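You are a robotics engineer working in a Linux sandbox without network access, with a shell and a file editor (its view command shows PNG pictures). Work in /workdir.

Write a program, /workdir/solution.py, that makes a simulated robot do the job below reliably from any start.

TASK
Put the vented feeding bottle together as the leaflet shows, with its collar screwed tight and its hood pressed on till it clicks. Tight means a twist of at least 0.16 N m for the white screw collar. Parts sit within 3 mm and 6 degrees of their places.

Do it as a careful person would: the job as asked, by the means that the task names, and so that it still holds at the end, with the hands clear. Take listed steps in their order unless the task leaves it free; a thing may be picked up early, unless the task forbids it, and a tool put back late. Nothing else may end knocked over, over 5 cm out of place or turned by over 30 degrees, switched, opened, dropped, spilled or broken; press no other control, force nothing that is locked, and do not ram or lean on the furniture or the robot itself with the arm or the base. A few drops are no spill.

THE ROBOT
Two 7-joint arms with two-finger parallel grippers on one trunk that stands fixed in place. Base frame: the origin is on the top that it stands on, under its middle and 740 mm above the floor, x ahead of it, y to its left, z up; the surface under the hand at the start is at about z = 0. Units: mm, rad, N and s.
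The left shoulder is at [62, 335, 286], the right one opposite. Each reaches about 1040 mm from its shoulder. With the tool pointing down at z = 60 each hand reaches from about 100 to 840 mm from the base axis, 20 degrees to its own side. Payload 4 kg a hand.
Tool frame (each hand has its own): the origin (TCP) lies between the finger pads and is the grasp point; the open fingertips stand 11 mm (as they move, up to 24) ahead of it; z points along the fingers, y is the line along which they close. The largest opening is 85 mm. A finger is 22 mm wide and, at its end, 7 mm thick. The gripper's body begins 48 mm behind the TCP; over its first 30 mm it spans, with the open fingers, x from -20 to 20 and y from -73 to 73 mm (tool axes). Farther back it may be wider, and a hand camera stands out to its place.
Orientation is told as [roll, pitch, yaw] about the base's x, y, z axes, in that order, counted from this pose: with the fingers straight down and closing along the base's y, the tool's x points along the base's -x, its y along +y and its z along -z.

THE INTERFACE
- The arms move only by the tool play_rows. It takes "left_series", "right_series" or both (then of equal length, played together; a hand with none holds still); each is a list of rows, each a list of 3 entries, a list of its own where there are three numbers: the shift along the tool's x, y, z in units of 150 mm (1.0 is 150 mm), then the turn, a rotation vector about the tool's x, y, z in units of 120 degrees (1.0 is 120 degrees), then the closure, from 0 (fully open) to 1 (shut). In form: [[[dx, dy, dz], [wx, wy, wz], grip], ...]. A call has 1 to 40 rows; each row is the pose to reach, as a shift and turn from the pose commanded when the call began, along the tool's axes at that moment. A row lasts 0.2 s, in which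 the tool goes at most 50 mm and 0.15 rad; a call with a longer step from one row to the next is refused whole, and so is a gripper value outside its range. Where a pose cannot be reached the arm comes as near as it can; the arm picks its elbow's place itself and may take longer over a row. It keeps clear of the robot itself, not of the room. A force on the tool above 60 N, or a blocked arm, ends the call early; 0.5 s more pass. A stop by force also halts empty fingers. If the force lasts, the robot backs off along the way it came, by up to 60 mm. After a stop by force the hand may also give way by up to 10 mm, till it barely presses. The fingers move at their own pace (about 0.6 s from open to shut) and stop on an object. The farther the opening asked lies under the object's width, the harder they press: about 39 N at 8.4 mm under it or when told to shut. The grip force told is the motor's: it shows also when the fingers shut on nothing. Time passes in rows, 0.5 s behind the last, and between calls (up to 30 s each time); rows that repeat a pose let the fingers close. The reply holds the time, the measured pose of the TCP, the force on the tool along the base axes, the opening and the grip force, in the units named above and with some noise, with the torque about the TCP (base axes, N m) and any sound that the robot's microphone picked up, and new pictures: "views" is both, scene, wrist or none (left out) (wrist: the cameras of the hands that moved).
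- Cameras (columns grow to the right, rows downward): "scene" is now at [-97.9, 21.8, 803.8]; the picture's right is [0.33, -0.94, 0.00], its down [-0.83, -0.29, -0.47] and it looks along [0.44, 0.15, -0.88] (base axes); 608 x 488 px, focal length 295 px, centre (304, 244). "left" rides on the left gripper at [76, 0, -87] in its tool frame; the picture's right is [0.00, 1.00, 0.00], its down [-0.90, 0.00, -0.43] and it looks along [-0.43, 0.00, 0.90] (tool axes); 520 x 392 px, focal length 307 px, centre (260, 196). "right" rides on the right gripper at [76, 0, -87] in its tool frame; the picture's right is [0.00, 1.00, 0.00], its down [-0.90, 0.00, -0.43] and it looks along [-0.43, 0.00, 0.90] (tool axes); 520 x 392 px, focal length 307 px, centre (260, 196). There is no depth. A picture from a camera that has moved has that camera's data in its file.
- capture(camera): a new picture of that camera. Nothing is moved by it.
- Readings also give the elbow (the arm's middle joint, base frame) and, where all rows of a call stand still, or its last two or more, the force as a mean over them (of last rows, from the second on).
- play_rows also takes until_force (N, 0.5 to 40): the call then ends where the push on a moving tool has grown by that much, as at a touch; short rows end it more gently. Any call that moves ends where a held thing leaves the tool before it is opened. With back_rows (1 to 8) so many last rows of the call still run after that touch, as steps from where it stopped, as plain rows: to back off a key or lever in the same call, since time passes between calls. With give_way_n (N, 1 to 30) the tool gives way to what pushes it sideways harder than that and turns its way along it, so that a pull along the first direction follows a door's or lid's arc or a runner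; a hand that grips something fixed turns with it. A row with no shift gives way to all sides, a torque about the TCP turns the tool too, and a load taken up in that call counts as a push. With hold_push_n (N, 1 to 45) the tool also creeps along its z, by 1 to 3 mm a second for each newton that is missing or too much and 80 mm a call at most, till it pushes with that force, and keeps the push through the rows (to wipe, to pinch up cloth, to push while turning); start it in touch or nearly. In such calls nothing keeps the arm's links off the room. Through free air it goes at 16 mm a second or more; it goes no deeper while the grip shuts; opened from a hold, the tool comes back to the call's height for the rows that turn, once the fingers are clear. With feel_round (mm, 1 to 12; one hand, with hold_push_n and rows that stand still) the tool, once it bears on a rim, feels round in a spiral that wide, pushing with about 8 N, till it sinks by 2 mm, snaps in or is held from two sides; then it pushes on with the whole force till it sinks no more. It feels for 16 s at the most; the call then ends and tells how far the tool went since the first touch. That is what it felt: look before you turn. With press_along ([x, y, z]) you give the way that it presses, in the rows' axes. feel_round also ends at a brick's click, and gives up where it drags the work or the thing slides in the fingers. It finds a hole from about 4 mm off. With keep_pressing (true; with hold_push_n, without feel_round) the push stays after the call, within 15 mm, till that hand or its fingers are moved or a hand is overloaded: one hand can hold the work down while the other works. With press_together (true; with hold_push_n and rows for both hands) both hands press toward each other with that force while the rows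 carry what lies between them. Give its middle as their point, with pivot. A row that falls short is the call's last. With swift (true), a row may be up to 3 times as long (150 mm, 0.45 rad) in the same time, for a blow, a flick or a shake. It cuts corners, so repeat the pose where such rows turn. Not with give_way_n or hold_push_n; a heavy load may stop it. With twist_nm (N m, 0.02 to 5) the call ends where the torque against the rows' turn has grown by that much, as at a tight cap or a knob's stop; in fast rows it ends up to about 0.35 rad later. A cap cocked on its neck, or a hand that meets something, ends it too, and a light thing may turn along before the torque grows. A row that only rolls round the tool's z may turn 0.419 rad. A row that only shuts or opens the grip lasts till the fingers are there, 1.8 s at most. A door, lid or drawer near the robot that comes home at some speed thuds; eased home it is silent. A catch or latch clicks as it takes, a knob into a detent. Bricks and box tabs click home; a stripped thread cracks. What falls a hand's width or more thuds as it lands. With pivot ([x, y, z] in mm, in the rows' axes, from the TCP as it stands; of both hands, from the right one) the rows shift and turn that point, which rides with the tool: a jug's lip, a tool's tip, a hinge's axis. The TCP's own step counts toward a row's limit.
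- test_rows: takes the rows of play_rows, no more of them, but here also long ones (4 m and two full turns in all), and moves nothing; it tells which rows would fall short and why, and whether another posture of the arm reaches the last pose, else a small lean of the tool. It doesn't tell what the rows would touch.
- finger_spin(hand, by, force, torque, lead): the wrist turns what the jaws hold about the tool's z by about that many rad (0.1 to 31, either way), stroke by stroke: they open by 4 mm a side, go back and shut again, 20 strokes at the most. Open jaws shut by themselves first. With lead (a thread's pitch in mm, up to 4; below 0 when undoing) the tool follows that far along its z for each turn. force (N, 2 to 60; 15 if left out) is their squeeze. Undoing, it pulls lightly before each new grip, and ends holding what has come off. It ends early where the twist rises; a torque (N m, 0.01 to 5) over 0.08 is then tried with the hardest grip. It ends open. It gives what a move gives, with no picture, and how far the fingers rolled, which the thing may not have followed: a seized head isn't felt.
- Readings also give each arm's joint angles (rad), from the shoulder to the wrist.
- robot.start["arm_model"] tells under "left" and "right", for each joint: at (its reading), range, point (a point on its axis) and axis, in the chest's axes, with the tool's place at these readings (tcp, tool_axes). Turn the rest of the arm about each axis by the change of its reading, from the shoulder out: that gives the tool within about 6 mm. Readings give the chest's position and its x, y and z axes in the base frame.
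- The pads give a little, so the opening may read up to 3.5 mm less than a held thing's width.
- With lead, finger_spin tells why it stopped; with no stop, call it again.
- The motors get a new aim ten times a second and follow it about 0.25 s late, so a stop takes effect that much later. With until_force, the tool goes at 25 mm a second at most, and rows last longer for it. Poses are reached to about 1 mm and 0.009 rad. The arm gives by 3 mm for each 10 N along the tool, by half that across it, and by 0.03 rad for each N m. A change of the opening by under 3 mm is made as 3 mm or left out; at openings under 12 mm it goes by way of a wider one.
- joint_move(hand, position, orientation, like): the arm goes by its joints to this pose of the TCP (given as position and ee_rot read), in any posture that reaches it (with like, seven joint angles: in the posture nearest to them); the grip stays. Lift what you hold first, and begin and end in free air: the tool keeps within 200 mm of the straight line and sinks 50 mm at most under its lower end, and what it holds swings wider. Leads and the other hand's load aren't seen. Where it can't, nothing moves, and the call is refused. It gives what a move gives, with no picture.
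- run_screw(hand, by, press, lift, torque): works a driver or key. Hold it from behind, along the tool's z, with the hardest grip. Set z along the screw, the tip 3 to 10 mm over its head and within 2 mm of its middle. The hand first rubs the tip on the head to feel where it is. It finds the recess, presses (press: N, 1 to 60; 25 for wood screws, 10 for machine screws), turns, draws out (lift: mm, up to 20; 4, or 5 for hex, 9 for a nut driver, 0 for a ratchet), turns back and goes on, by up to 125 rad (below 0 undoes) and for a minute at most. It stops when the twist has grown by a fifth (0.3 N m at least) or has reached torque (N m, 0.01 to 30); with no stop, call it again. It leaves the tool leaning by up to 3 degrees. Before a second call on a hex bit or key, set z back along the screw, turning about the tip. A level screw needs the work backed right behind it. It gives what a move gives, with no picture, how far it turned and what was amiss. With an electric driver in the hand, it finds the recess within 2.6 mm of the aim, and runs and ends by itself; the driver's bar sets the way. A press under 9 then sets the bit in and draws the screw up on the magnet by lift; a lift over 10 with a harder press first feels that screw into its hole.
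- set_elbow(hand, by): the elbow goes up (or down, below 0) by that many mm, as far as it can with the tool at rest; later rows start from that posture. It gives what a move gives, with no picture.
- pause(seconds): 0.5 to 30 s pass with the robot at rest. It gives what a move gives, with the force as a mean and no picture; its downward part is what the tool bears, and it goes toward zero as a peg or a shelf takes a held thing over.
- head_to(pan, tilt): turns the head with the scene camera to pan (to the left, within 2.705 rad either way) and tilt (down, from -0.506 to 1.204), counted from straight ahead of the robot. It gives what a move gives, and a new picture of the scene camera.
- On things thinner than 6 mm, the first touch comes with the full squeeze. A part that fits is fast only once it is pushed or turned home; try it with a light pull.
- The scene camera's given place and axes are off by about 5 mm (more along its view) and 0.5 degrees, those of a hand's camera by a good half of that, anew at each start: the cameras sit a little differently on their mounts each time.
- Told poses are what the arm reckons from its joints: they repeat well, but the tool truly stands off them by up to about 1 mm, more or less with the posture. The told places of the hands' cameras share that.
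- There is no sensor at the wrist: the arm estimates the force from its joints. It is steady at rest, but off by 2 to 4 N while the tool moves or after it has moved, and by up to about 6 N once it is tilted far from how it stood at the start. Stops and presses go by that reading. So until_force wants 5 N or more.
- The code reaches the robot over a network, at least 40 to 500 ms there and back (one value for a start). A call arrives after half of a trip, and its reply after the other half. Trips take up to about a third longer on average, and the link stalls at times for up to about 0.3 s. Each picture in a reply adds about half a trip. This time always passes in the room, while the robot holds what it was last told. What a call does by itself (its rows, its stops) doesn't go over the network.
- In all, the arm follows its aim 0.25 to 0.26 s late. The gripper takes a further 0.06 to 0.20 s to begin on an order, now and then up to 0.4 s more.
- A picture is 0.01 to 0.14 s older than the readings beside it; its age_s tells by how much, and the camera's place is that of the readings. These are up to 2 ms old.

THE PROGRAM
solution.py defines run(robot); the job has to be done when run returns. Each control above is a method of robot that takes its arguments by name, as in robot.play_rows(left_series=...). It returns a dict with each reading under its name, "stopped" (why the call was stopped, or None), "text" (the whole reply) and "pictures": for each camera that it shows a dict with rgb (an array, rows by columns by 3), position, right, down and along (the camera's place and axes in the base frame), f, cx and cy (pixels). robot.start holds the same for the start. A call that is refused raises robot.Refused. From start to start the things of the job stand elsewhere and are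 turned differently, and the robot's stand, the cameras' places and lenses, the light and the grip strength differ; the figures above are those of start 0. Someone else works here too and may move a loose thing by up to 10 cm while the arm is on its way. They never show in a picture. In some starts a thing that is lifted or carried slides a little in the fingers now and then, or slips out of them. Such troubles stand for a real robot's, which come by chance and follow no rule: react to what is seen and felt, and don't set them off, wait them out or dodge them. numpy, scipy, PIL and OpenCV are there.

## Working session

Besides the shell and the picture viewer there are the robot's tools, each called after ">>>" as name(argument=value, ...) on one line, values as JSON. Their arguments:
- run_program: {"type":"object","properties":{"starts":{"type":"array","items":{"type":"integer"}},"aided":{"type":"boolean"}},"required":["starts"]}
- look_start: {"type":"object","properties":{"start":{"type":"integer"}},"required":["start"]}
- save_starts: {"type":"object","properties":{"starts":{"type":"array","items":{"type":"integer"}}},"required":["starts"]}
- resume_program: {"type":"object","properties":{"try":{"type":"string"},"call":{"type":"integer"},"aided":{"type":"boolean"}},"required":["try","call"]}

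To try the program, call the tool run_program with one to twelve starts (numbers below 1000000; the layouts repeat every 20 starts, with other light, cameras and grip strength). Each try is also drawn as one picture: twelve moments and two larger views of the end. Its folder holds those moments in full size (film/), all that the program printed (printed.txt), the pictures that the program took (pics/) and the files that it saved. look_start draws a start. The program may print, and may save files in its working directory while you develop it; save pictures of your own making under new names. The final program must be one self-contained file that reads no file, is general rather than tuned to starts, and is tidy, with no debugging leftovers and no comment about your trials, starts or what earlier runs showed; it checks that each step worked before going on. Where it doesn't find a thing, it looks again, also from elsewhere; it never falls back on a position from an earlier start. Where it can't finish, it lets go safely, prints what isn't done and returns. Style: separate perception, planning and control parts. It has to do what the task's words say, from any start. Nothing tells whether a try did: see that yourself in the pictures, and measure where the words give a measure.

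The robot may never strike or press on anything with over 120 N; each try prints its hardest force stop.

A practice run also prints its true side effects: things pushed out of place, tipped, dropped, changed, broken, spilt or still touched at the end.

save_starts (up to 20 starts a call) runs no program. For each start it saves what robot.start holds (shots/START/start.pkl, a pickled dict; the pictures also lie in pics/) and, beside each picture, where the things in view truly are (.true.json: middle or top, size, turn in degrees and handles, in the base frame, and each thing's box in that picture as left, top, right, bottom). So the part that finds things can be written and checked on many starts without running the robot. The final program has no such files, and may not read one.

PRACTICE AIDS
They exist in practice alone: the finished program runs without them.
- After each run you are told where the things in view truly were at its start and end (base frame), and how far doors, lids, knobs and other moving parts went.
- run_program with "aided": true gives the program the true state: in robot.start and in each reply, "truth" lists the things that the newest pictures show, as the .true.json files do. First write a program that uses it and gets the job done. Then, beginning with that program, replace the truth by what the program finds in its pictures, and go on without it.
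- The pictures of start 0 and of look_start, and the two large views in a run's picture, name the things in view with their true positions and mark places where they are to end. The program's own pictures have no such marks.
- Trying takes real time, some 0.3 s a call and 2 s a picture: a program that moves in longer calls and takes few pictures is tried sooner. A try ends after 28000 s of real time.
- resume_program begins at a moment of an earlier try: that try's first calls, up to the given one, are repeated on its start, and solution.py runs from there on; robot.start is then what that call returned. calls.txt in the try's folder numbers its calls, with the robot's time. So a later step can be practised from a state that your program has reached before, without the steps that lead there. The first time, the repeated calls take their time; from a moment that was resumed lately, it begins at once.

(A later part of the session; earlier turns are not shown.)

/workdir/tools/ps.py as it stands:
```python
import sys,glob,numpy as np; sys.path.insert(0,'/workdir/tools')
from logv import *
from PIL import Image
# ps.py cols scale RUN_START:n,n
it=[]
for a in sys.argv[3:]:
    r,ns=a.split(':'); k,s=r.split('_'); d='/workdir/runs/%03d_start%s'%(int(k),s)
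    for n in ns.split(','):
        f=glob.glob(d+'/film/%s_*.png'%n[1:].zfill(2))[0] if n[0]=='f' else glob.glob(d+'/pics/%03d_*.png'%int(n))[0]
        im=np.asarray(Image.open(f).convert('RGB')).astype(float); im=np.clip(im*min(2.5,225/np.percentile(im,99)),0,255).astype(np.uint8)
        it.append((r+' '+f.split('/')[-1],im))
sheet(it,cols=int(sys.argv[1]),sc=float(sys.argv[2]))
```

```bash
cd /workdir && cat src/b_see.py
```

```text
# ======================================================================================
# Perception: the outlines of the known shapes are fitted to the edges in the pictures
# ======================================================================================

# Half sections (radius, height); a third entry marks a corner that shows as an edge.
SECTIONS = {
    BOTTLE: [(0, 0), (27, 0), (29, 3), (29, 99), (23, 108), (23, 125, 1), (20, 125, 1), (20, 115), (0, 115)],
    TUBE: [(0, 0), (4, 0), (4, 79), (19.7, 94.5), (19.7, 112.5), (23, 112.5), (23, 121, 1), (17.2, 121, 1),
           (17.2, 105), (0, 105)],
    PLUG: [(0, 0), (16.5, 0, 1), (16.5, 6), (23, 6), (23, 8.5), (12, 8.5, 1), (12, 17.4, 1), (2.6, 17.6, 1), (2.6, 14), (0, 14)],
    TEAT: [(0, 0), (23, 0), (23, 3), (18.4, 3, 1), (18.4, 13), (15.8, 20.2), (6.1, 29, 1), (6.1, 37.5), (4.2, 41), (0, 41)],
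    COLLAR: [(24.9, 0, 1), (28.8, 0), (28.8, 26.7, 1), (24, 26.7), (24, 34, 1), (18.8, 34, 1), (18.8, 24.8), (24.9, 24.8)],
    HOOD: [(0, 0), (27, 0), (27, 24), (24, 34.7), (17.8, 41, 1), (0, 41)],
    STAND: [(0, 0), (9, 0), (9, 64), (0, 64)],
}
# Colours, as angle (degrees) and length of (log(red / green), log(blue / green)).
TINTS = {TUBE: (142, 0.50), PLUG: (236, 0.58), TEAT: (290, 0.49), HOOD: (133, 0.30)}
PINCHED = 0.715             # the share of its width that the teat keeps while its nipple is held
SHEET = float(np.hypot(LEAFLET_HEIGHT, LEAFLET_LEAN))
TABLE = np.array([[40.0, -560.0], [920.0, 560.0]])


def tip_reach(opening):
    """How far the fingertips stand ahead of the TCP."""
    return float(np.interp(opening, [0, 22, 46, 58, 72, 85], [24, 24, 22, 20, 16.5, 11]))


def axes_of(pose):
    return turn_onto(UP, pose.axis) if pose.axis[2] > -0.999 else TOOL_DOWN


class Shape:
    """The solid that a half section sweeps."""
    CELL = 0.25

    def __init__(self, section):
        self.corners = np.array([corner[:2] for corner in section], float)
        self.sharp = [len(corner) > 2 for corner in section]
        self.runs = unit(np.roll(self.corners, -1, axis=0) - self.corners)
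        solid = np.zeros((int(self.corners[:, 1].max() / self.CELL) + 9, 130), np.uint8)
        cv2.fillPoly(solid, [np.round(self.corners / self.CELL + [0, 4]).astype(np.int32)], 1)
        self.solid = cv2.erode(solid, np.ones((5, 5), np.uint8)).astype(bool)

    def lowest(self, pose):
        return pose.foot[2] + (self.corners @ [-np.sin(pose.tilt), np.cos(pose.tilt)]).min()

    def pierced(self, starts, directions, steps):
        """Which of those rays, in the shape's own axes, go through it."""
        ray = starts[:, None] + directions[:, None] * steps[..., None]
        rows = np.clip(ray[..., 2] / self.CELL + 4.5, 0, self.solid.shape[0] - 1).astype(int)
        columns = np.minimum(np.hypot(ray[..., 0], ray[..., 1]) / self.CELL + 0.5, self.solid.shape[1] - 1)
        return self.solid[rows, columns.astype(int)].any(axis=1)

    def hides(self, pose, points, eye):
        axes, height = axes_of(pose), self.corners[:, 1].max()
        starts, directions = (points - pose.foot) @ axes, unit(eye - points) @ axes
        nearest = np.einsum("ij,ij->i", UP * height / 2 - starts, directions)
        steps = np.maximum(nearest[:, None] + np.arange(-1, 1, 1.5 / (height / 2 + 25)) * (height / 2 + 25), 1.0)
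        return self.pierced(starts, directions, steps)

    def candidates(self, eye, spacing):
        """Points and directions of its corners and of the lines where it curves out of sight."""
        away, facing = np.hypot(*eye[:2]) + 1e-6, np.arctan2(eye[1], eye[0])
        points, tangents = [], []
        for k, (radius, z) in enumerate(self.corners):
            before, run = self.runs[k - 1], self.runs[k]
            if radius == 0:
                continue
            angles = np.linspace(0, 2 * np.pi, int(2 * np.pi * radius / spacing) + 4, endpoint=False)
            seen = [r[1] * (away * np.cos(angles) - radius) - r[0] * (eye[2] - z) > 0 for r in (before, run)]
            convex = before[0] * run[1] > before[1] * run[0]
            angles = facing + angles[seen[0] | seen[1] if self.sharp[k] else (seen[0] != seen[1]) & convex]
            c, s = np.cos(angles), np.sin(angles)
            points.append(np.c_[radius * c, radius * s, np.full(len(c), z)])
            tangents.append(np.c_[-s, c, 0 * c])
            cosine = (radius + run[0] / run[1] * (eye[2] - z)) / away if run[1] > 0 else 1.0
            if abs(cosine) < 1:
                length = np.linalg.norm(self.corners[(k + 1) % len(self.corners)] - self.corners[k])
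                count = int(length / spacing) + 1
                radii, heights = (self.corners[k] + np.outer((np.arange(count) + 0.5) / count * length, run)).T
                for angle in facing + np.array([-1, 1]) * np.arccos(cosine):
                    points.append(np.outer(radii, heading(angle)) + np.outer(heights, UP))
                    tangents.append(np.tile(run[0] * heading(angle) + run[1] * UP, (count, 1)))
        return np.concatenate(points), np.concatenate(tangents)

    def edges(self, pose, eye, spacing):
        """Its edges as seen from eye: points, directions, and which side of each is empty (or 0)."""
        axes = axes_of(pose)
        eye = axes.T @ (eye - pose.foot)
        points, tangents = self.candidates(eye, spacing)
        shown = ~self.pierced(points, unit(eye - points), 0.9 * np.arange(1, 42) ** 1.25)
        points, tangents = points[shown], tangents[shown]
        rays = unit(points - eye)
        aside = unit(np.cross(rays, tangents))
        steps = np.sinh(np.linspace(-3, 3, 71)) * 9
        full = [self.pierced(points + sign * 1.2 * aside, rays, steps) for sign in (-1, 1)]
        return pose.foot + points @ axes.T, tangents @ axes.T, full[0].astype(float) - full[1]


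SHAPES = {part: Shape(section) for part, section in SECTIONS.items()}


def resting(part, axis, floor):
    """The pose of a part with that axis on a floor, with the place where it is gripped over the origin."""
    pose = Pose(-part.tips * axis, axis)
    return pose.shifted(UP * (floor - SHAPES[part].lowest(pose)))


def resting_poses(part, step, propped=False):
    """The ways in which a loose part may stand or lie on a tray or the table, at headings a step (degrees) apart."""
    tilts = [0, *part.rests]
    tilts += [tilt + by for tilt in tilts for by in (-22, 22) if propped and 0 < tilt + by < 180]
    axes = [np.cos(tilt) * UP + np.sin(tilt) * heading(azimuth) for tilt in np.radians(tilts)
            for azimuth in np.radians(np.arange(0, 360, step if np.sin(tilt) > 0.1 else 360))]
    return [resting(part, axis, TRAY_FLOOR * 0.6) for axis in axes]


def is_borne(part, pose):
    """Whether the part is at a height where the table or a tray can bear it."""
    return -5.0 < SHAPES[part].lowest(pose) < 16.0


def sample(image, pixels):
    """Bilinear values of an image at pixels (..., 2); zero outside."""
    flat = pixels.reshape(-1, 2).astype(np.float32)
    spare = -len(flat) % 512
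    flat = np.concatenate([flat, np.zeros((spare, 2), np.float32)]).reshape(-1, 512, 2)
    values = cv2.remap(image, flat, None, cv2.INTER_LINEAR).reshape(flat.shape[0] * 512, -1)
    return values[:len(values) - spare].reshape(*pixels.shape[:-1], *image.shape[2:])


def box_hides(low, high, points, eye):
    """Which points a box with those corners hides from eye (all in the box's axes)."""
    span = points - eye
    span = np.where(np.abs(span) < 1e-9, 1e-9, span)
    a, b = (low - eye) / span, (high - eye) / span
    enter, leave = np.minimum(a, b).max(axis=-1), np.maximum(a, b).min(axis=-1)
    return (enter < leave) & (enter < 1) & (leave > 0)


class View:
    """A picture, with the camera's place and the maps that the fits read."""

    def __init__(self, picture, side, frame, opening):
        self.picture = picture
        self.side, self.frame, self.opening = side, frame, opening
        self.rgb = np.asarray(picture["rgb"], np.float32)
        self.told = Frame(np.array(picture["position"], float),
                          Rotation.from_matrix(np.array([picture[k] for k in ("right", "down", "along")]).T).as_matrix())
        self.camera = self.told
        self.focal, self.centre = picture["f"], np.array([picture["cx"], picture["cy"]]) - 0.5
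        self.board = None       # the leaflet's sheet, once its place is known
        self.maps = {}

    def correct(self, mount):
        """Shifts and turns the camera in its own axes, by mount (6 numbers)."""
        self.camera = Frame(self.told.p + self.told.R @ mount[:3], self.told.R @ turn(mount[3:]))

    def project(self, points):
        local = (points - self.camera.p) @ self.camera.R
        return self.centre + self.focal * local[..., :2] / np.maximum(local[..., 2:], 1.0)

    def shows(self, points):
        """Which points lie in the picture and are not behind the camera's own hand."""
        pixels = self.project(points)
        shown = ((pixels > 3) & (pixels < np.array(self.rgb.shape[1::-1]) - 4)).all(axis=-1)
        if self.board is not None:
            local, eye = ((p - self.board.p) @ self.board.R for p in (points, self.camera.p))
            shown &= ~box_hides(np.array([-LEAFLET_WIDTH / 2 - 3, -1, -3]), np.array([LEAFLET_WIDTH / 2 + 3, 4, SHEET + 3]), local, eye)
        if self.frame is not None:
            local, eye = ((p - self.frame.p) @ self.frame.R for p in (points, self.camera.p))
            half, tip = self.opening / 2, tip_reach(self.opening)
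            boxes = (((-12, half, tip - 40), (12, half + 10, tip + 1)), ((-14, half + 5, -50), (14, half + 20, tip - 18)),
                     ((-18, half + 5, -90), (18, 78, tip - 38)), ((-20, 0, -90), (20, 78, -48)))
            for low, high in boxes:
                for mirror in ([1, 1, 1], [1, -1, 1]):
                    shown &= ~box_hides(np.array(low), np.array(high), local * mirror, eye * mirror)
        return shown

    def edge_map(self, blur, faint):
        """Edge strength, from 0 to 1, as a vector at twice the angle of the edge's normal."""
        grain, knee = (1.0, 0.004) if faint else (0.7, 0.04)
        if (faint, 0) not in self.maps:
            smooth = cv2.GaussianBlur(self.rgb, (0, 0), grain)
            mixed = smooth @ np.float32([[0.33, 1.0, 0.5], [0.34, -1.0, 0.5], [0.33, 0.0, -1.0]])
            level = cv2.GaussianBlur(mixed[..., 0], (0, 0), 5.0) + 25
            gx, gy = (cv2.Scharr(mixed, -1, *order) / (32 * level[..., None]) for order in ((1, 0), (0, 1)))
            xx, xy, yy = (gx * gx).sum(2), (gx * gy).sum(2), (gy * gy).sum(2)
            strength = np.sqrt(xx + yy) + 1e-6
            self.maps[faint, 0] = np.dstack([xx - yy, 2 * xy]) / (strength * (strength + knee))[..., None]
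        if (faint, blur) not in self.maps:
            gain = np.float32(np.hypot(1, blur / (2.1 * grain)))
            self.maps[faint, blur] = gain * cv2.GaussianBlur(self.maps[faint, 0], (0, 0), blur)
        return self.maps[faint, blur]

    def hues(self):
        """Log ratios of red and of blue to green, counted from the picture's grey."""
        if "hues" not in self.maps:
            logs = np.log(cv2.GaussianBlur(self.rgb, (0, 0), 0.7) + 6)
            hues = logs[..., [0, 2]] - logs[..., 1:2]
            self.maps["hues"] = hues - np.median(hues[::4, ::4], axis=(0, 1))
        return self.maps["hues"]

    def tint_map(self, part, blur):
        """From 0 to 1: how much each pixel has the part's colour."""
        if (part, 0) not in self.maps:
            angle, length = TINTS[part]
            along, across = (self.hues() @ np.float32(heading(np.radians(angle + a))[:2]) for a in (0, 90))
            self.maps[part, 0] = np.clip((along - 1.2 * np.abs(across)) / (0.75 * length) - 0.15, 0, 1)
        if (part, blur) not in self.maps:
            self.maps[part, blur] = cv2.GaussianBlur(self.maps[part, 0], (0, 0), blur)
        return self.maps[part, blur]

    def tint_near(self, part, point, radius):
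        pixel, span = self.project(point), radius * self.focal / np.linalg.norm(point - self.camera.p)
        (left, top), (right, bottom) = (np.maximum(pixel + sign * span, 0).astype(int) for sign in (-1, 1))
        return self.tint_map(part, 1.2)[top:bottom, left:right].sum() > 0.02 * span * span

    def response(self, part, points, tangents, empty, blur):
        """How well the picture agrees with a part's edges, point by point."""
        pixels = self.project(points)
        run = unit(self.project(points + 0.5 * tangents) - pixels)
        edge = sample(self.edge_map(blur, faint=part is BOTTLE), pixels)
        agreement = edge[..., 0] * (run[..., 1] ** 2 - run[..., 0] ** 2) - 2 * edge[..., 1] * run[..., 0] * run[..., 1]
        if part in TINTS:
            tint, out = self.tint_map(part, blur), run[..., ::-1] * [-1, 1] * (0.7 + blur)
            agreement = agreement + empty * (sample(tint, pixels - out) - sample(tint, pixels + out))
        return agreement


class Outline:
    """The edges of a part that one view shows."""

    def __init__(self, view, part, pose, others=(), spacing=1.5, squash=1.0):
        points, tangents, empty = SHAPES[part].edges(pose, view.camera.p, spacing)
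        if squash != 1.0:
            jaws = view.frame.R[:, 1]
            narrow = np.eye(3) - (1 - squash) * np.outer(jaws, jaws)
            points, tangents = pose.foot + (points - pose.foot) @ narrow, tangents @ narrow
        shown = view.shows(points)
        for other, at in others:
            shown &= ~SHAPES[other].hides(at, points, view.camera.p)
        self.view, self.part, self.share = view, part, shown.sum() / max(len(shown), 1)
        self.points, self.tangents, self.empty = points[shown], tangents[shown], empty[shown]

    def total(self, points, blur):
        """The summed response with its points at those places (..., n, 3)."""
        return self.view.response(self.part, points, self.tangents, self.empty, blur).sum(axis=-1)

    def colours(self):
        """How much of the part's colour there is just inside its silhouette, point by point."""
        inward = unit(np.cross(self.tangents, self.points - self.view.camera.p)) * self.empty[:, None]
        pixels = self.view.project(self.points + 2.5 * inward)[self.empty != 0]
        return sample(self.view.tint_map(self.part, 0), pixels) if len(pixels) else np.zeros(0)


@dataclass(frozen=True, eq=False)
class Freedom:
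    """A way in which a fit may move a thing: a shift, or a turn about its pivot."""
    direction: np.ndarray
    spread: float           # how far it is expected to be off
    reach: float = 0.0      # how far the first, coarse search goes
    turns: bool = False


@dataclass(frozen=True, eq=False)
class Fit:
    poses: list
    score: float            # the mean response of the edges that show
    sights: float           # in how many views, counting parts of one, it shows
    length: float = 0.0     # of all the edges that show
    coloured: bool = False  # whether the first member has its own colour

    @property
< truncated lines 277-383 >
...or pose in resting_poses(part, 40, propped=rank < 2)]
    return [found for found in rough + fits if is_borne(part, found.pose)]


def board_of(leaflet):
    """The frame of the leaning sheet: x along its foot, z up the sheet."""
    return Frame(leaflet.p, leaflet.R @ turn([-np.arctan2(LEAFLET_LEAN, LEAFLET_HEIGHT), 0, 0]))


def leaflet_scores(views, placings, blur, density):
    """How well the leaflet's border shows at each placing (x, y, yaw)."""
    along_, up = np.array([LEAFLET_WIDTH, 0, 0]), np.array([0, LEAFLET_LEAN, LEAFLET_HEIGHT])
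    shares = (np.arange(density) + 0.5)[:, None] / density
    local = np.vstack([(shares - 0.5) * along_ + k * up for k in (0, 1)] + [shares * up + k * along_ for k in (-0.5, 0.5)])
    runs = np.repeat(unit(np.array([along_, up])), 2 * density, axis=0)
    axes = turn(placings[:, 2:] * UP).astype(np.float32)
    points = np.einsum("nij,kj->nki", axes, local) + (placings * [1, 1, 0])[:, None]
    tangents = np.einsum("nij,kj->nki", axes, runs)
    return sum(view.response(None, points, tangents, 0, blur).mean(axis=1) for view in views) / len(views)


def find_leaflet(views, parts_middle):
    """The leaflet's frame and score; it stands near the parts and faces them."""
    placings = np.array([[*(parts_middle + back * heading(yaw + np.pi / 2) + aside * heading(yaw))[:2], yaw]
                         for yaw in np.radians(np.arange(0, 360, 4)) for back in range(70, 440, 16)
                         for aside in range(-288, 289, 24)])
    scores = np.concatenate([leaflet_scores(views, chunk, 7.0, 5) for chunk in np.array_split(placings, 20)])
    best, tried = (0.0, None), []
    for placing in placings[np.argsort(-scores)[:400]]:
        if len(tried) < 12 and all(np.abs((placing - earlier) / [40, 40, 0.15]).max() > 1 for earlier in tried):
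            tried.append(placing)
            for blur in (7.0, 2.5):
                simplex = placing + np.vstack([np.zeros(3), np.diag([1.5, 1.5, 0.006]) * blur])
                result = minimize(lambda x: -leaflet_scores(views, x[None], blur, 24)[0], placing, method="Nelder-Mead",
                                  options=dict(initial_simplex=simplex, xatol=0.5, fatol=1e-3))
                placing = result.x
            best = max(best, (-result.fun, Frame(placing * [1, 1, 0], turn(UP * placing[2]))), key=lambda b: b[0])
    return best


class Calibration:
    """How a hand's camera sits off its told place, from series of views of things that stood still."""
    SPREAD = np.array([3.0, 3.0, 5.0, 0.005, 0.005, 0.005])
    MOST_MISFIT = 25.0          # that one more sighting may add

    def __init__(self):
        self.mount, self.misfit = np.zeros(6), 0.0
        self.heights = []       # for each thing, the height expected and how far that may be off
        self.sightings = []     # the thing's number, the camera's told place and axes, the point as it saw it
        self.keep()

    def keep(self):
        """Lets the latest series count for good."""
        self.kept = self.mount, self.misfit, tuple(self.heights), tuple(self.sightings)

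    def forget(self):
        """Drops the latest series, unless it was kept."""
        self.mount, self.misfit = self.kept[:2]
        self.heights, self.sightings = map(list, self.kept[2:])

    def begin(self, height, spread):
        self.forget()
        self.heights.append((height, spread))

    def add(self, view, point):
        """Takes a sighting of the latest thing. Returns its place, or None where the sightings disagree."""
        seen = (point - view.camera.p) @ view.camera.R
        self.sightings.append((len(self.heights) - 1, view.told.p, view.told.R, seen))
        things, eyes, axes, seen = (np.array(column) for column in zip(*self.sightings))
        heights, spreads = np.array(self.heights).T
        ranges = np.linalg.norm(seen, axis=1, keepdims=True)
        rays = np.einsum("nij,nj->ni", axes, seen / ranges)

        def points(mount):
            return eyes + np.einsum("nij,nj->ni", axes, mount[:3] + seen @ turn(mount[3:]).T)

        def misses(unknowns):
            mount, places = unknowns[:6], unknowns[6:].reshape(-1, 3)
            off = points(mount) - places[things]
            deep = (off * rays).sum(axis=1, keepdims=True)
            errors = np.hstack([(off - deep * rays) / (0.25 + ranges / 1000), deep / (ranges / 110) ** 2]).ravel()
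            softened = errors / np.sqrt((1 + np.hypot(1, errors)) / 2)
            return np.r_[softened, mount / self.SPREAD, (places[:, 2] - heights) / spreads]

        places = np.zeros((len(heights), 3))
        places[things] = points(self.mount)
        best = least_squares(misses, np.r_[self.mount, places.ravel()], x_scale=np.r_[self.SPREAD, np.full(places.size, 3.0)])
        if 2 * best.cost > self.misfit + self.MOST_MISFIT:
            return None
        self.mount, self.misfit = best.x[:6], 2 * best.cost
        last = points(self.mount)[-1]
        return last + rays[-1] * (best.x[-1] - last[2]) / rays[-1, 2]


class Eyes:
    """Keeps the world up to date with what the views show."""
    LEAST_SCORE = {BOTTLE: 0.42, TUBE: 0.38, PLUG: 0.38, TEAT: 0.42, COLLAR: 0.33, HOOD: 0.33}

    def __init__(self, world):
        self.world = world
        self.cameras = {side: Calibration() for side in SIDES}

    def prepare(self, *views):
        for view in views:
            view.correct(self.cameras[view.side].mount)
            view.board = self.world.leaflet and board_of(self.world.leaflet)

    def plain(self, part, found):
        return found.score >= self.LEAST_SCORE[part] and found.sights >= 0.35 and found.coloured

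    def outstanding(self, thing, fits):
        """The best of the fits that have room, if it is clearly better than those elsewhere."""
        fits = sorted((found for found in fits if found.coloured and self.world.has_room(thing, found.pose)),
                      key=lambda found: -found.weight)
        here = [found for found in fits if np.linalg.norm(found.pose.at(thing.tips) - fits[0].pose.at(thing.tips)) < 35]
        if not fits or fits[0].weight <= 1.2 * max((found.weight for found in fits if found not in here), default=0.0):
            return None

        def evidence(found):    # a pose that shows more edges wins if those are there too
            return (found.score - 0.55 * fits[0].score) * found.length * 1.2 ** found.pose.is_level * 1.05 ** found.pose.stands
        return max(here, key=evidence)

    def discover(self, part, views, area=TABLE):
        """Adds a part to the world, if that lacks it and the views show it standing in the area."""
        world = self.world
        if part not in world.places:
            members = [(part, Pose(UP * TRAY_FLOOR * (part is not BOTTLE)))]
            found = self.outstanding(part, search(views, members, area, world.others(part), count=6))
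            if found and found.weight > 0.24:
                world.places[part] = world.homes[part] = found.pose

    def survey(self, views):
        """Adds to the world what it lacks, and returns the names of what is still missing."""
        world = self.world
        self.prepare(*views)
        for part in (PLUG, TEAT, TUBE, HOOD, COLLAR):       # the most telling colours first
            self.discover(part, views)
        if TUBE in world.places:
            world.places[STAND] = world.places[TUBE]
        feet = np.array([world.places[part].foot[:2] for part in ORDER if part in world.places])
        if len(feet):
            score, leaflet = find_leaflet(views, np.r_[feet.mean(axis=0), 0.0])
            world.leaflet = leaflet if score > 0.12 else None
            self.prepare(*views)
        if len(feet) == len(ORDER):
            self.discover(BOTTLE, views, (feet.min(axis=0) - 100, feet.max(axis=0) + 100))
            self.discover(BOTTLE, views)
        return [part.name for part in (BOTTLE,) + ORDER if part not in world.places] + ["leaflet"] * (not world.leaflet)

    def lose(self, part):
        """Drops what was believed of a part, and what the cameras learned from it."""
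        self.world.places.pop(part, None)
        self.world.disturbed.add(part)
        for camera in self.cameras.values():
            camera.forget()

    def locate(self, thing, views, place, reach, held=()):
        """Looks for the bottle, or for a loose part, within reach of a place. Tells whether it was found."""
        world = self.world
        self.prepare(*views)
        area = np.clip([place[:2] - reach, place[:2] + reach], TABLE[0] - 100, TABLE[1] + 100)
        others = world.others(thing) + list(held)
        if thing is BOTTLE:
            members = [(part, pose.shifted(-world.places[BOTTLE].foot)) for part, pose in world.members(BOTTLE)]
            fits = search(views, members, area, others)
        else:
            members = [(thing, None)]
            fits = search_loose(views, thing, area, others)
        found, (top, pose) = self.outstanding(thing, fits), members[0]
        if found is None or not self.plain(top, found):
            return False
        as_expected = found.pose.stands and found.pose.is_level and np.hypot(*(found.pose.foot - place)[:2]) < 125
        if not as_expected and found.sights < 1.3:      # one view may show a drawing, or mistake the tilt
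            return False
        world.places[thing] = Pose(found.pose.foot - pose.foot) if thing is BOTTLE else found.pose
        return True

    def locate_on_top(self, part, views, reach):
        """Looks whether a lost part lies on top of the bottle, and notes its pose if so."""
        world = self.world
        world.fitted.append(part)
        found = self.locate(BOTTLE, views, world.places[BOTTLE].foot, reach)
        world.fitted.remove(part)
        pose = found and self.inspect(part, views)
        if pose:
            world.places[part] = pose
        return bool(pose)

    def has_moved(self, view):
        """Whether a view from the side plainly shows the bottle elsewhere than it was."""
        world = self.world
        self.prepare(view)
        was = world.places[BOTTLE].foot
        members = [(part, pose.shifted(-was)) for part, pose in world.members(BOTTLE)] + [(BOTTLE, Pose(np.zeros(3)))]
        found = self.outstanding(BOTTLE, search([view], members, (was[:2] - 130, was[:2] + 130)))
        if not found or not self.plain(COLLAR, found):
            return False
        shift, ray = found.poses[-1].foot - was, unit((was - view.camera.p) * [1, 1, 0])
        return abs(shift @ ray) > 30 or abs(np.cross(shift, ray)[2]) > 12

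    def begin(self, thing, side):
        """Starts a series of measurements of a thing that stands still. Tells whether the camera has had one before."""
        part, pose = self.world.members(thing)[0]
        spread = 2.0 if thing is BOTTLE else 3.0 if thing in self.world.disturbed else 0.5
        self.cameras[side].begin(pose.at(part.tips)[2], spread)
        return bool(self.cameras[side].sightings)

    def end(self, thing, side):
        """Ends a series; the camera goes on learning from it if the way the thing stands is certain."""
        if thing not in self.world.disturbed:
            self.cameras[side].keep()

    def measure(self, thing, view):
        """Refines the thing's place, and the camera's with it. Tells whether the thing is still there."""
        world = self.world
        self.prepare(view)
        members = world.members(thing)
        part, pose = members[0]
        ray = unit(pose.at(part.tips) - view.camera.p)
        across = unit(np.cross(ray, view.camera.R[:, 0]))
        freedoms = [Freedom(across, 6.0, 12.0), Freedom(np.cross(ray, across), 6.0, 12.0), Freedom(ray, 5.0)]
        loose = thing in world.disturbed
        found = fit([view], members, freedoms + turning_freedoms(pose) * loose, world.others(thing))
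        camera = self.cameras[view.side]
        place = camera.add(view, found.pose.at(part.tips)) if self.plain(part, found) else None
        if place is None:
            camera.forget()
        elif thing is BOTTLE:
            world.places[thing] = Pose(place * [1, 1, 0])
        else:
            axis = UP * np.sign(found.pose.axis[2]) if found.pose.is_level else found.pose.axis
            world.places[thing] = Pose(place - part.tips * axis, axis)
        return place is not None

    def fit_held(self, part, handle, view, pose, tilting=False):
        """A held part's pose in the tool frame, or None where it doesn't show."""
        self.prepare(view)
        x, y, z = view.frame.R.T
        freedoms = [Freedom(x, 4.0, 9.0), Freedom(z, 4.0, 9.0), Freedom(y, 1.0)]
        freedoms += [Freedom(y, 0.07, 0.15, turns=True)] * tilting
        squash = {NIPPLE: PINCHED, TEAT: min(view.opening / TEAT.width, 1.0)}.get(handle, 1.0)
        found = fit([view], [(part, pose.carried_by(view.frame))], freedoms, squash=squash)
        return found.pose.within(view.frame) if found.coloured and found.score > 0.75 * self.LEAST_SCORE[part] else None

    def take_up(self, part, handle, view):
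        """The load of a hand that has just shut on a part, and thereby centred it."""
        origin = self.world.places[part]
        pose = origin.within(view.frame)
        seen = self.fit_held(part, handle, view, pose.shifted([0, -pose.at(handle.tips)[1], 0]))
        if seen is None:
            return None
        off = seen.foot - pose.foot
        return Load(part, handle, origin, pose.shifted(off * [0, 1, 0]), np.clip(off * [1, 0, 1], -2.5, 2.5))

    def follow(self, load, view):
        """Notes how the load has slid or turned in the fingers. Tells whether it is still seen there."""
        part, expected = load.part, load.pose.shifted(load.bias)
        seen = self.fit_held(part, load.handle, view, expected, tilting=True)
        turned = seen is not None and angle_between(seen.axis, expected.axis) > np.radians(3.0)
        if seen is not None and not turned:
            seen = self.fit_held(part, load.handle, view, expected)
        if seen is None:
            return False
        slide, ray = seen.at(part.tips) - expected.at(part.tips), unit(expected.at(part.tips) - CAMERA_PLACE)
        if turned or abs(slide @ ray) > 3.0 or abs(np.cross(slide, ray)[1]) > 0.9:
            load.pose = seen.shifted(-load.bias)
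        else:
            load.pose = load.pose.shifted(slide * [0, 1, 0])
        return True

    def inspect(self, part, views):
        """The pose of a part that should be on the bottle, or None where it isn't seen there."""
        world = self.world
        self.prepare(*views)
        x, y, _ = np.eye(3)
        freedoms = [Freedom(x, 3.0, 9.0), Freedom(y, 3.0, 9.0), Freedom(UP, 3.0, 9.0),
                    Freedom(x, 0.03, turns=True), Freedom(y, 0.03, turns=True)]
        others = [(TEAT, world.seat_of(TEAT))] * (part is COLLAR)
        seat = world.seat_of(part)
        found = fit(views, [(part, seat)], freedoms, others)
        return found.pose if self.plain(part, found) and found.pose.foot[2] > seat.foot[2] - 9 else None
```

```bash
cd /workdir && sed -n 275,386p src/b_see.py && grep -n "def has_room" -A22 src/a_model.py && grep -n "def survey" -B3 -A45 src/d_control.py && grep -n "def survey_" -A30 src/c_plan.py
```

```text
    @property
    def weight(self):
        return self.score * self.sights / (self.sights + 1.0)

    @property
    def pose(self):
        return self.poses[0]


def level_freedoms(reach):
    return [Freedom(np.eye(3)[k], reach, reach) for k in (0, 1)]


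def turning_freedoms(pose):
    """How a loose part's axis may be off: a lying one can point anywhere, any may be propped up a little."""
    if pose.lies:
        return [Freedom(UP, 0.25, 0.3, turns=True), Freedom(unit(np.cross(UP, pose.axis)), 0.15, turns=True)]
    return [Freedom(np.eye(3)[k], 0.08, turns=True) for k in (0, 1)]


def fit(views, members, freedoms, others=(), squash=1.0):
    """Moves the members [(part, pose)] as one thing to where the views show them best."""
    parts, poses = zip(*members)
    pivot = poses[0].at(parts[0].tips)
    pixel = min(np.linalg.norm(view.camera.p - pivot) / view.focal for view in views)
    scales = np.array([pixel / 25 if f.turns else pixel for f in freedoms])
    spreads = np.array([f.spread for f in freedoms])
    twists = np.array([np.roll(np.r_[f.direction, 0, 0, 0], 3 * f.turns) for f in freedoms])
    amounts, moved, spacing = np.zeros(len(freedoms)), list(poses), max(1.2, 2.5 * pixel)
    for blur in (2.5, 1.2, 0.0):
        hiding = [(part, pose) for part, pose in zip(parts, moved) if part is not BOTTLE]
        outlines = [Outline(view, part, pose, [h for h in hiding if h[0] is not part] + list(others), spacing, squash)
                    for view in views for part, pose in zip(parts, moved)]
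        sights = sum(outline.share for outline in outlines) / len(parts)
        outlines = [outline for outline in outlines if len(outline.points)]
        count = sum(len(outline.points) for outline in outlines)
        if count < 12:
            return Fit(list(poses), 0.0, sights)
        centre = pivot + (amounts @ twists)[:3]
        flows = [twists[:, None, :3] + np.cross(twists[:, None, 3:], o.points - centre) for o in outlines]

        def score(steps):
            return sum(o.total(o.points + np.tensordot(steps * scales, flow, 1), blur)
                       for o, flow in zip(outlines, flows)) / count

        def cost(steps):
            return 0.03 * np.log1p((((amounts + steps * scales) / spreads) ** 2).sum(axis=-1)) - score(steps)

        steps = np.zeros(len(freedoms))
        if blur > 2:
            counts = [int(f.reach / scale / 2.5) for f, scale in zip(freedoms, scales)]
            grid = np.stack(np.meshgrid(*[2.5 * np.arange(-n, n + 1) for n in counts]), -1).reshape(-1, len(counts))
            steps = grid[np.argmin(np.concatenate([cost(chunk) for chunk in np.array_split(grid, len(grid) // 500 + 1)]))]
        simplex = steps + np.vstack([np.zeros(len(steps)), np.eye(len(steps)) * (0.6 + blur / 2)])
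        steps = minimize(cost, steps, method="Nelder-Mead", options=dict(initial_simplex=simplex, xatol=0.04, fatol=1e-3)).x
        best = float(score(steps))
        amounts = amounts + steps * scales
        twist = amounts @ twists
        swing = turn(twist[3:])
        moved = [Pose(pivot + twist[:3] + swing @ (pose.foot - pivot), swing @ pose.axis) for pose in poses]
    colours = np.concatenate([o.colours() for o in outlines if o.part is parts[0] and o.part in TINTS] + [np.zeros(1)])
    return Fit(moved, best, sights, count * spacing, parts[0] not in TINTS or colours.mean() > 0.2)


def grid_over(low, high, step):
    xs, ys = (np.arange(a, b + step / 2, step) for a, b in zip(low, high))
    return np.array([[x, y, 0.0] for x in xs for y in ys])


def apart(places, distance, count):
    """The first few of those places that keep a distance from each other."""
    chosen = []
    for place in places:
        if len(chosen) < count and all(np.linalg.norm(place - other) > distance for other in chosen):
            chosen.append(place)
    return chosen


def search(views, members, area, others=(), count=4):
    """The best fits of the members [(part, pose)], given about the origin, anywhere in the area."""
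    tile, part = 66.0, members[0][0]
    shifts = grid_over([-30, -30], [30, 30], 6.0)
    peaks = []
    for centre in grid_over(area[0], area[1], tile):
        middle = centre + members[0][1].at(part.height * 0.8)
        seeing = [view for view in views if view.shows(middle + 25 * np.vstack([np.eye(3), -np.eye(3)])).any()]
        if part in TINTS and not any(view.tint_near(part, middle, tile) for view in seeing):
            continue
        totals, points = np.zeros(len(shifts)), 0
        for view in seeing:
            blur = min(2.5 * 2 ** round(np.log2(max(0.4 * 4 * view.focal / np.linalg.norm(middle - view.camera.p), 1))), 10)
            for member, pose in members:
                outline = Outline(view, member, Pose(pose.foot + centre, pose.axis), spacing=7.0)
                if len(outline.points):
                    totals += outline.total(outline.points + shifts[:, None], blur)
                    points += len(outline.points)
        peaks.append((totals.max() / (points + 40), centre + shifts[totals.argmax()]))
    places = apart([place for _, place in sorted(peaks, key=lambda peak: -peak[0])], 20.0, count)
    return [fit(views, [(member, pose.shifted(place)) for member, pose in members], level_freedoms(10.0), others)
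            for place in places]


def search_loose(views, part, area, others):
    """Fits of a part in every way that it may have come to rest, at the likeliest places of the area."""
    rough = [found for pose in resting_poses(part, 30 if part is TUBE else 60) for found in search(views, [(part, pose)], area, others)]
    places = [found.pose.at(part.tips) * [1, 1, 0] for found in sorted(rough, key=lambda found: -found.weight) if found.coloured]
    fits = [fit(views, [(part, pose.shifted(place))], level_freedoms(10.0) + [Freedom(UP, 3.0)] + turning_freedoms(pose), others)
            for rank, place in enumerate(apart(places, 35.0, 3)) for pose in resting_poses(part, 40, propped=rank < 2)]
    return [found for found in rough + fits if is_borne(part, found.pose)]


207:    def has_room(self, part, pose):
208-        """Whether the part can be there without standing in another one, or in the leaflet."""
209-        if self.leaflet is not None:
210-            x, y, _ = pose.within(self.leaflet).foot
211-            if abs(x) < LEAFLET_WIDTH / 2 and -part.radius / 2 < y < LEAFLET_DEPTH:
212-                return False
213-        return not any(self.overlap(part, pose, other) for other in self.places if other not in (part, STAND))
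214-
215-    def left_to_do(self):
216-        steps = [f"the {part.name} is not fitted" for part in ORDER if part not in self.fitted]
217-        return steps + ["the collar is not tight"] * (not self.tight) + ["the hood has not clicked"] * (not self.clicked)
204-            else:
205-                yield self.working.look()
206-
207:    def survey(self):
208-        for hand in self.hands.values():
209-            hand.rise()
210-        views = []
211-        for further in (False, True):
212-            for side in self.sides():
213-                views += self.views_from(side, self.planner.lookouts(side, further))
214-            missing = self.eyes.survey(views)
215-            if not missing:
216-                return
217-        raise Failure("not found: " + ", ".join(missing))
218-
219-    def searching(self, place, thorough):
220-        """Yields ever more views, and how far round the place they are to be searched."""
221-        views = []
222-        if not thorough:
223-            if angle_between(-self.working.frame.R[:, 2], UP) < 0.6:
224-                views.append(self.working.look())
225-                yield views, 130
226-            for side in self.sides():
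227-                for view in self.views_from(side, self.planner.viewpoints(side, place)):
228-                    views.append(view)
229-                    yield views, 200
230-        for further in (False, True):
231-            for side in self.sides():
232-                views += self.views_from(side, self.planner.lookouts(side, further))
233-            yield views, 1000
234-
235-    def find(self, thing, place, thorough=False):
236-        """Looks for a thing near a place, then from round it, then all over the table."""
237-        world, eyes = self.world, self.eyes
238-        if thing is not BOTTLE:
239-            eyes.lose(thing)
240-        at_bottle = thing is not BOTTLE and np.hypot(*(place - world.places[BOTTLE].foot)[:2]) < 90
241-        for views, reach in self.searching(place, thorough):
242-            if eyes.locate(thing, views, place, reach) or at_bottle and eyes.locate_on_top(thing, views, reach):
243-                return
244-        raise Failure(f"the {thing.name} is not to be found")
245-
246-    def measure(self, hand, thing):
247-        if not self.eyes.measure(thing, hand.look()):
248-            raise Setback(f"the {thing.name} is not where it was")
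249-
250-    def close_in(self, hand, thing, grasp, holder=None):
251-        """Brings the open fingers round the top part of a thing, measuring it from ever nearer."""
252-        def goal():
```

```bash
cd /workdir && python3 tools/ps.py 4 0.75 63_63:6,8,11,20,22,25,28,30,33,36,44,47,49,52; cat tools/survey.py
```

```text
import json,pickle,numpy as np
from PIL import Image
for s in range(20):
    T={}
    for c in ('scene','left','right'):
        for t in json.load(open(f'shots/{s}/pics/000_{c}.true.json'))['things']: T.setdefault(t['name'],t)
    d=pickle.load(open(f'shots/{s}/start.pkl','rb'))
    print('---',s,d['left_position'],d['right_position'],d.get('head pan, tilt'),d.get('chest position'),d['pictures']['scene']['position'],d['pictures']['scene']['f'],d['pictures']['left']['f'])
    for n,t in T.items(): print('   ',n.ljust(26),t['centre'],t['size'],t['yaw'],t['tilt'],t['foot_top_z'])
for k in range(0,20,4):
    M=Image.new('RGB',(1216,976))
    for i in range(4):
        M.paste(Image.fromarray(pickle.load(open(f'shots/{k+i}/start.pkl','rb'))['pictures']['scene']['rgb']),((i%2)*608,(i//2)*488))
    M.save(f'tmp/m{k}.png')
```

View /workdir/tmp/a.png

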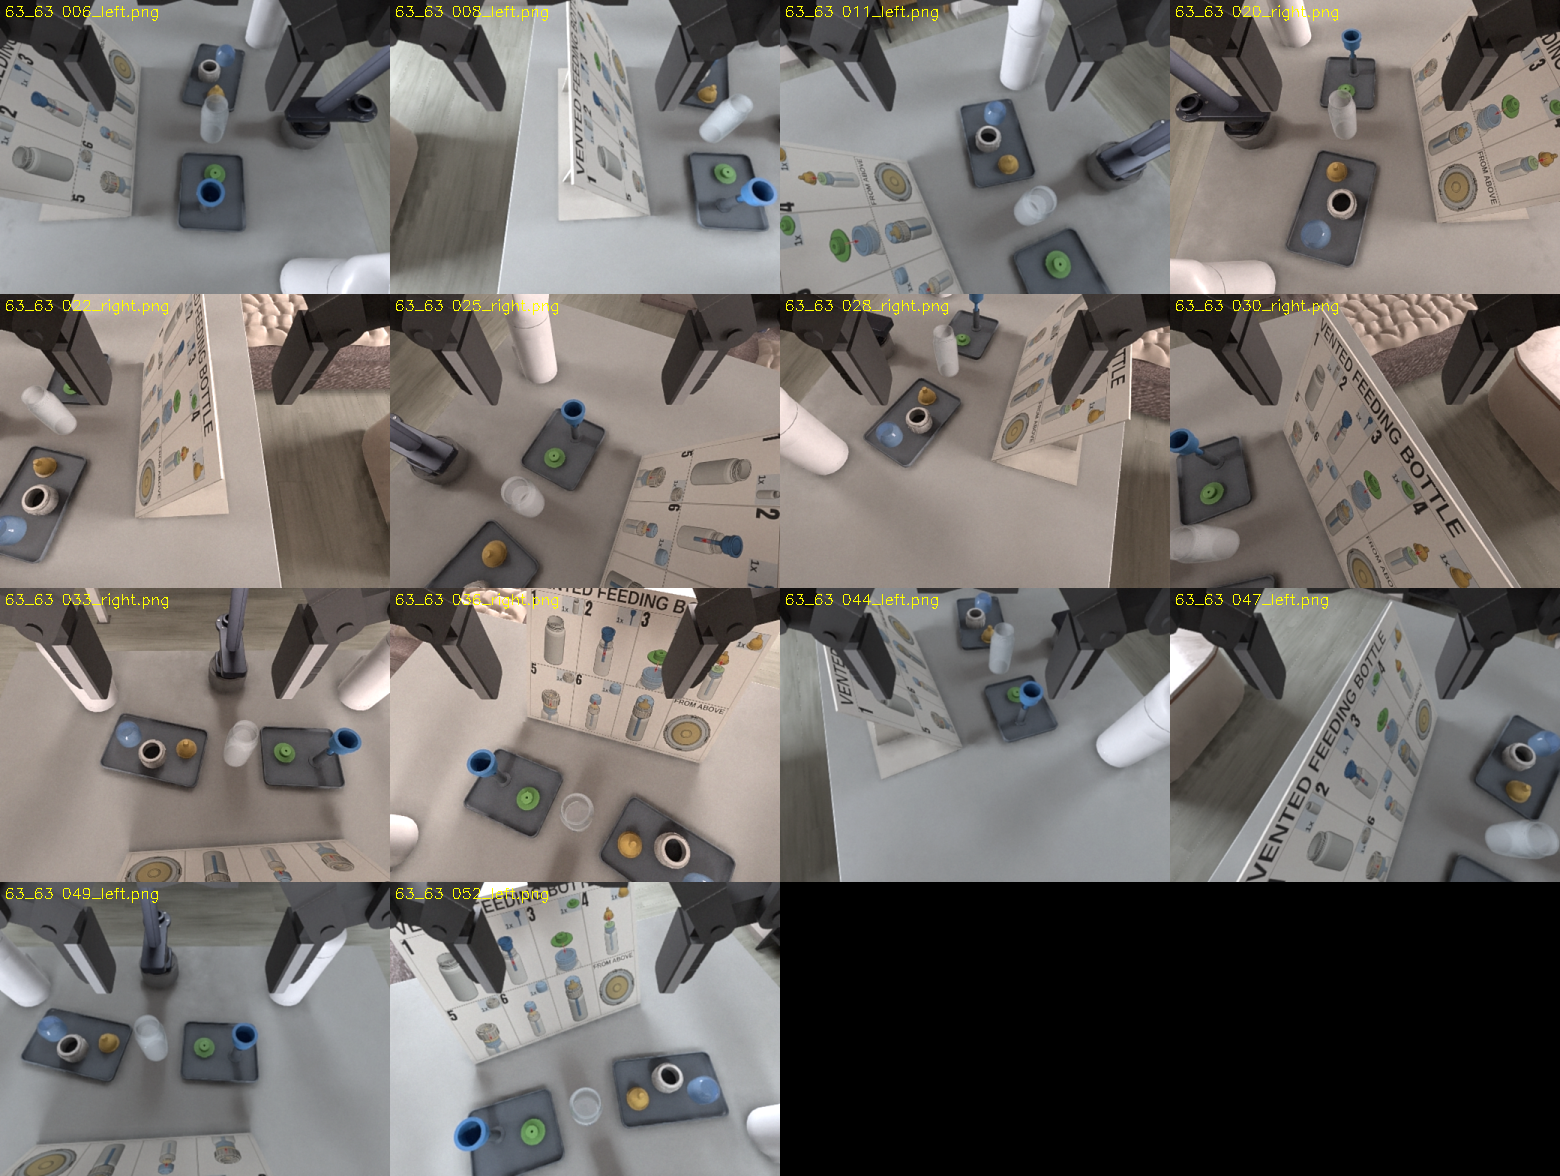

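```bash
cd /workdir && cat runs/063_start63/pics/006_left.json; echo; sed -n 1,217p src/a_model.py; grep -n "def look" -A14 src/d_control.py; head -60 runs/063_start63/calls.txt | cut -c1-160
```

```text
{"position": [269.9, 275.5, 494.4], "right": [1.0, -0.0034, -0.0003], "down": [-0.003, -0.9047, 0.4262], "along": [-0.0017, -0.4262, -0.9047], "f": 307.3, "cx": 260.0, "cy": 196.0, "age_s": 0.031}
"""Assembles the vented feeding bottle: vent tube, vent plug, teat, screw collar, hood.

Lengths are in mm, angles in rad, forces in N; places are in the robot's base frame.
The file has four parts: the model of the things, perception, planning and control.
"""
import itertools
from dataclasses import dataclass, field, replace

import cv2
import numpy as np
from scipy.optimize import least_squares, minimize
from scipy.spatial.transform import Rotation

# ======================================================================================
# Model: frames, the parts of the bottle, and what is known about the table
# ======================================================================================

UP = np.array([0.0, 0.0, 1.0])
TOOL_DOWN = np.diag([-1.0, 1.0, -1.0])
SIDES = ("left", "right")
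FULL_OPENING = 85.0
PLAY = 16.0                 # the fingers open this much wider than a part
CAMERA_PLACE, CAMERA_AXIS = np.array([76.0, 0.0, -87.0]), np.array([-0.43, 0.0, 0.903])   # tool frame
TRAY_FLOOR = 4.0


def unit(v):
    return v / np.maximum(np.linalg.norm(v, axis=-1, keepdims=True), 1e-9)


def turn(rotvec):
    return Rotation.from_rotvec(rotvec).as_matrix()


def heading(angle):
    return np.array([np.cos(angle), np.sin(angle), 0.0])


def angle_between(a, b):
    return float(np.arccos(np.clip(np.dot(a, b), -1.0, 1.0)))


def turn_onto(a, b):
    """The smallest rotation that takes the direction a to the direction b."""
    return turn(unit(np.cross(a, b)) * angle_between(a, b))


def tool_axes(yaw, lean=0.0):
    """Fingers down, the camera looking along yaw; lean swings the fingers that way."""
    return turn(UP * yaw) @ turn([0.0, -lean, 0.0]) @ TOOL_DOWN


@dataclass(frozen=True, eq=False)
class Frame:
    """A place p with axes R (columns)."""
    p: np.ndarray
    R: np.ndarray

    def shifted(self, by):
        return Frame(self.p + by, self.R)

    def backed(self, distance):
        return self.shifted(-distance * self.R[:, 2])

    def at_height(self, z):
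        return self.shifted(UP * (z - self.p[2]))

    def toward(self, other, share):
        swing = Rotation.from_matrix(self.R.T @ other.R).as_rotvec()
        return Frame(self.p + share * (other.p - self.p), self.R @ turn(share * swing))

    def gap(self, other):
        """Distance and angle to another frame."""
        swing = Rotation.from_matrix(self.R.T @ other.R).magnitude()
        return float(np.linalg.norm(other.p - self.p)), float(swing)


@dataclass(frozen=True, eq=False)
class Pose:
    """Where a round part is: the middle of its lower end, and its axis from there."""
    foot: np.ndarray
    axis: np.ndarray = field(default_factory=lambda: UP)

    def at(self, height):
        return self.foot + height * self.axis

    def shifted(self, by):
        return Pose(self.foot + by, self.axis)

    def within(self, frame):
        return Pose(frame.R.T @ (self.foot - frame.p), frame.R.T @ self.axis)

    def carried_by(self, frame):
        return Pose(frame.p + frame.R @ self.foot, frame.R @ self.axis)

    @property
    def tilt(self):
        return angle_between(self.axis, UP)

    @property
    def lies(self):
        return bool(np.sin(self.tilt) > 0.45)

    @property
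    def stands(self):
        return self.tilt < 0.45

    @property
    def is_level(self):
        return bool(np.sin(self.tilt) < 0.06)

    @property
    def is_upside_down(self):
        return self.tilt > 2.35


@dataclass(frozen=True, eq=False)
class Part:
    name: str
    height: float
    radius: float
    seat: float = 0.0      # height of its foot in the finished bottle
    tips: float = 0.0      # height above its foot that the fingertips go down to
    width: float = 0.0     # its width where it is gripped
    squeeze: float = 0.0   # the opening asked for to grip it
    push: float = 0.0      # the most force that seating it may take
    leeway: float = 3.0    # how far above its seat it may come to rest
    ride: float = 0.0      # how much higher it may stay till the fingers let it go
    rests: tuple = ()      # the tilts, in degrees, at which it can lie after a fall
    play: float = PLAY

    @property
    def opening(self):
        """Of the fingers, on their way to it and from it."""
        return self.width + self.play


BOTTLE = Part("bottle", 125.0, 29.0, tips=60.0, width=58.0)
TUBE = Part("vent tube", 121.0, 23.0, seat=12.0, tips=111.0, width=46.0, squeeze=39.0, push=24.0, ride=7.0, rests=(85,))
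PLUG = Part("vent plug", 18.0, 23.0, seat=127.0, tips=10.0, width=24.0, squeeze=16.0, push=36.0, leeway=4.0, rests=(180,))
TEAT = Part("teat", 41.0, 23.0, seat=135.5, tips=5.0, width=37.0, squeeze=30.0, leeway=5.5, ride=10.0, rests=(118,))
COLLAR = Part("screw collar", 34.0, 29.0, seat=114.0, tips=11.0, width=58.0, squeeze=48.0, push=14.0, rests=(90, 180))
HOOD = Part("hood", 41.0, 27.5, seat=142.5, tips=11.0, width=55.0, squeeze=47.0, push=14.0, rests=(98, 180))
FLANGE = Part("flange of the vent plug", 18.0, 23.0, tips=2.0, width=46.0, squeeze=39.0)
NIPPLE = Part("nipple of the teat", 41.0, 23.0, tips=29.5, width=12.0, squeeze=4.0, play=36.0)
STAND = Part("stand of the vent tube", 64.0, 15.0)
ORDER = (TUBE, PLUG, TEAT, COLLAR, HOOD)

THREAD_PITCH = 3.0
THREAD_TRAVEL = 6.0         # the loose collar rests this far above its seat
LEAFLET_WIDTH, LEAFLET_HEIGHT, LEAFLET_DEPTH, LEAFLET_LEAN = 420.0, 265.0, 193.0, 134.0


@dataclass
class Load:
    """A part in a hand."""
    part: Part
    handle: Part            # what of it the fingers hold
    origin: Pose            # where it was taken from
    pose: Pose              # in the tool frame
    bias: np.ndarray        # how far off that the hand's camera makes it out


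@dataclass
class World:
    """What the robot believes."""
    places: dict = field(default_factory=dict)    # Part -> Pose of what is neither held nor fitted
    homes: dict = field(default_factory=dict)     # Part -> Pose at the start
    disturbed: set = field(default_factory=set)   # the parts that may have left their tray's floor
    fitted: list = field(default_factory=list)    # the parts on the bottle, in their order
    leaflet: Frame = None                         # the middle of its front foot; y points back
    tight: bool = False
    clicked: bool = False

    def seat_of(self, part):
        raised = THREAD_TRAVEL if part is COLLAR and not self.tight else 0.0
        return self.places[BOTTLE].shifted(UP * (part.seat + raised))

    def stack_top(self):
        return max(self.seat_of(part).foot[2] + part.height for part in [BOTTLE] + self.fitted)

    def members(self, thing):
        """The parts [(part, pose)] to know a thing by: for the bottle, the two on top."""
        if thing is not BOTTLE:
            return [(thing, self.places[thing])]
        return [(part, self.seat_of(part)) for part in ([BOTTLE] + self.fitted)[:-3:-1]]

    def others(self, thing):
        """The parts [(part, pose)] that may hide a thing."""
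        others = [(part, pose) for part, pose in self.places.items() if part not in (thing, BOTTLE)]
        if thing is not BOTTLE and not (thing in self.places and self.on_bottle(thing)):
            others += [(part, self.seat_of(part)) for part in self.fitted]
        return others

    def overlap(self, part, pose, other):
        apart = (pose.at(part.height / 2) - self.places[other].at(other.height / 2))[:2]
        return np.hypot(*apart) < 0.7 * (part.radius + other.radius)

    def on_bottle(self, part):
        pose = self.places[part]
        return bool(BOTTLE in self.places and self.overlap(part, pose, BOTTLE) and pose.at(part.height)[2] > BOTTLE.height)

    def at_seat(self, part, pose, aside, above):
        off = pose.at(part.tips) - self.seat_of(part).at(part.tips)
        return np.hypot(*off[:2]) < aside and abs(off[2]) < above and pose.tilt < np.radians(6)

    def has_room(self, part, pose):
        """Whether the part can be there without standing in another one, or in the leaflet."""
        if self.leaflet is not None:
            x, y, _ = pose.within(self.leaflet).foot
            if abs(x) < LEAFLET_WIDTH / 2 and -part.radius / 2 < y < LEAFLET_DEPTH:
                return False
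        return not any(self.overlap(part, pose, other) for other in self.places if other not in (part, STAND))

    def left_to_do(self):
        steps = [f"the {part.name} is not fitted" for part in ORDER if part not in self.fitted]
        return steps + ["the collar is not tight"] * (not self.tight) + ["the hood has not clicked"] * (not self.clicked)
169:    def look(self):
170-        picture = self.link.call("capture", camera=self.side)["pictures"][self.side]
171-        return View(picture, self.side, self.frame, self.opening)
172-
173-
174-class Job:
175-    def __init__(self, robot):
176-        self.link = Link(robot)
177-        self.world = World()
178-        self.eyes = Eyes(self.world)
179-        self.planner = Planner(robot.start, self.world)
180-        self.hands = {side: Hand(self.link, self.planner.arms[side]) for side in SIDES}
181-        self.working = self.hands["left"]
182-        self.shunned = []       # grasps at which the present step went wrong
183-        self.jammed = False
1 2.9 s joint_move
2 5.8 s joint_move
3 20.2 s joint_move
4 20.2 s capture
5 22.9 s joint_move
6 23.0 s capture
7 25.5 s joint_move
8 25.6 s capture
9 29.8 s joint_move
10 34.0 s joint_move
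11 38.2 s joint_move
12 44.1 s joint_move
13 50.0 s joint_move
14 50.1 s capture
15 52.8 s joint_move
16 52.9 s capture
17 55.4 s joint_move
18 55.4 s capture
19 75.0 s joint_move
20 75.0 s capture
21 79.7 s joint_move
22 79.8 s capture
23 85.9 s joint_move
24 85.9 s capture
25 96.1 s joint_move
26 96.1 s capture
27 99.2 s joint_move
28 102.6 s joint_move
29 105.3 s joint_move
30 109.9 s joint_move
31 114.5 s joint_move
32 114.6 s capture
33 119.3 s joint_move
34 119.3 s capture
35 125.4 s joint_move
36 125.5 s capture
37 135.4 s joint_move
38 135.5 s capture
```

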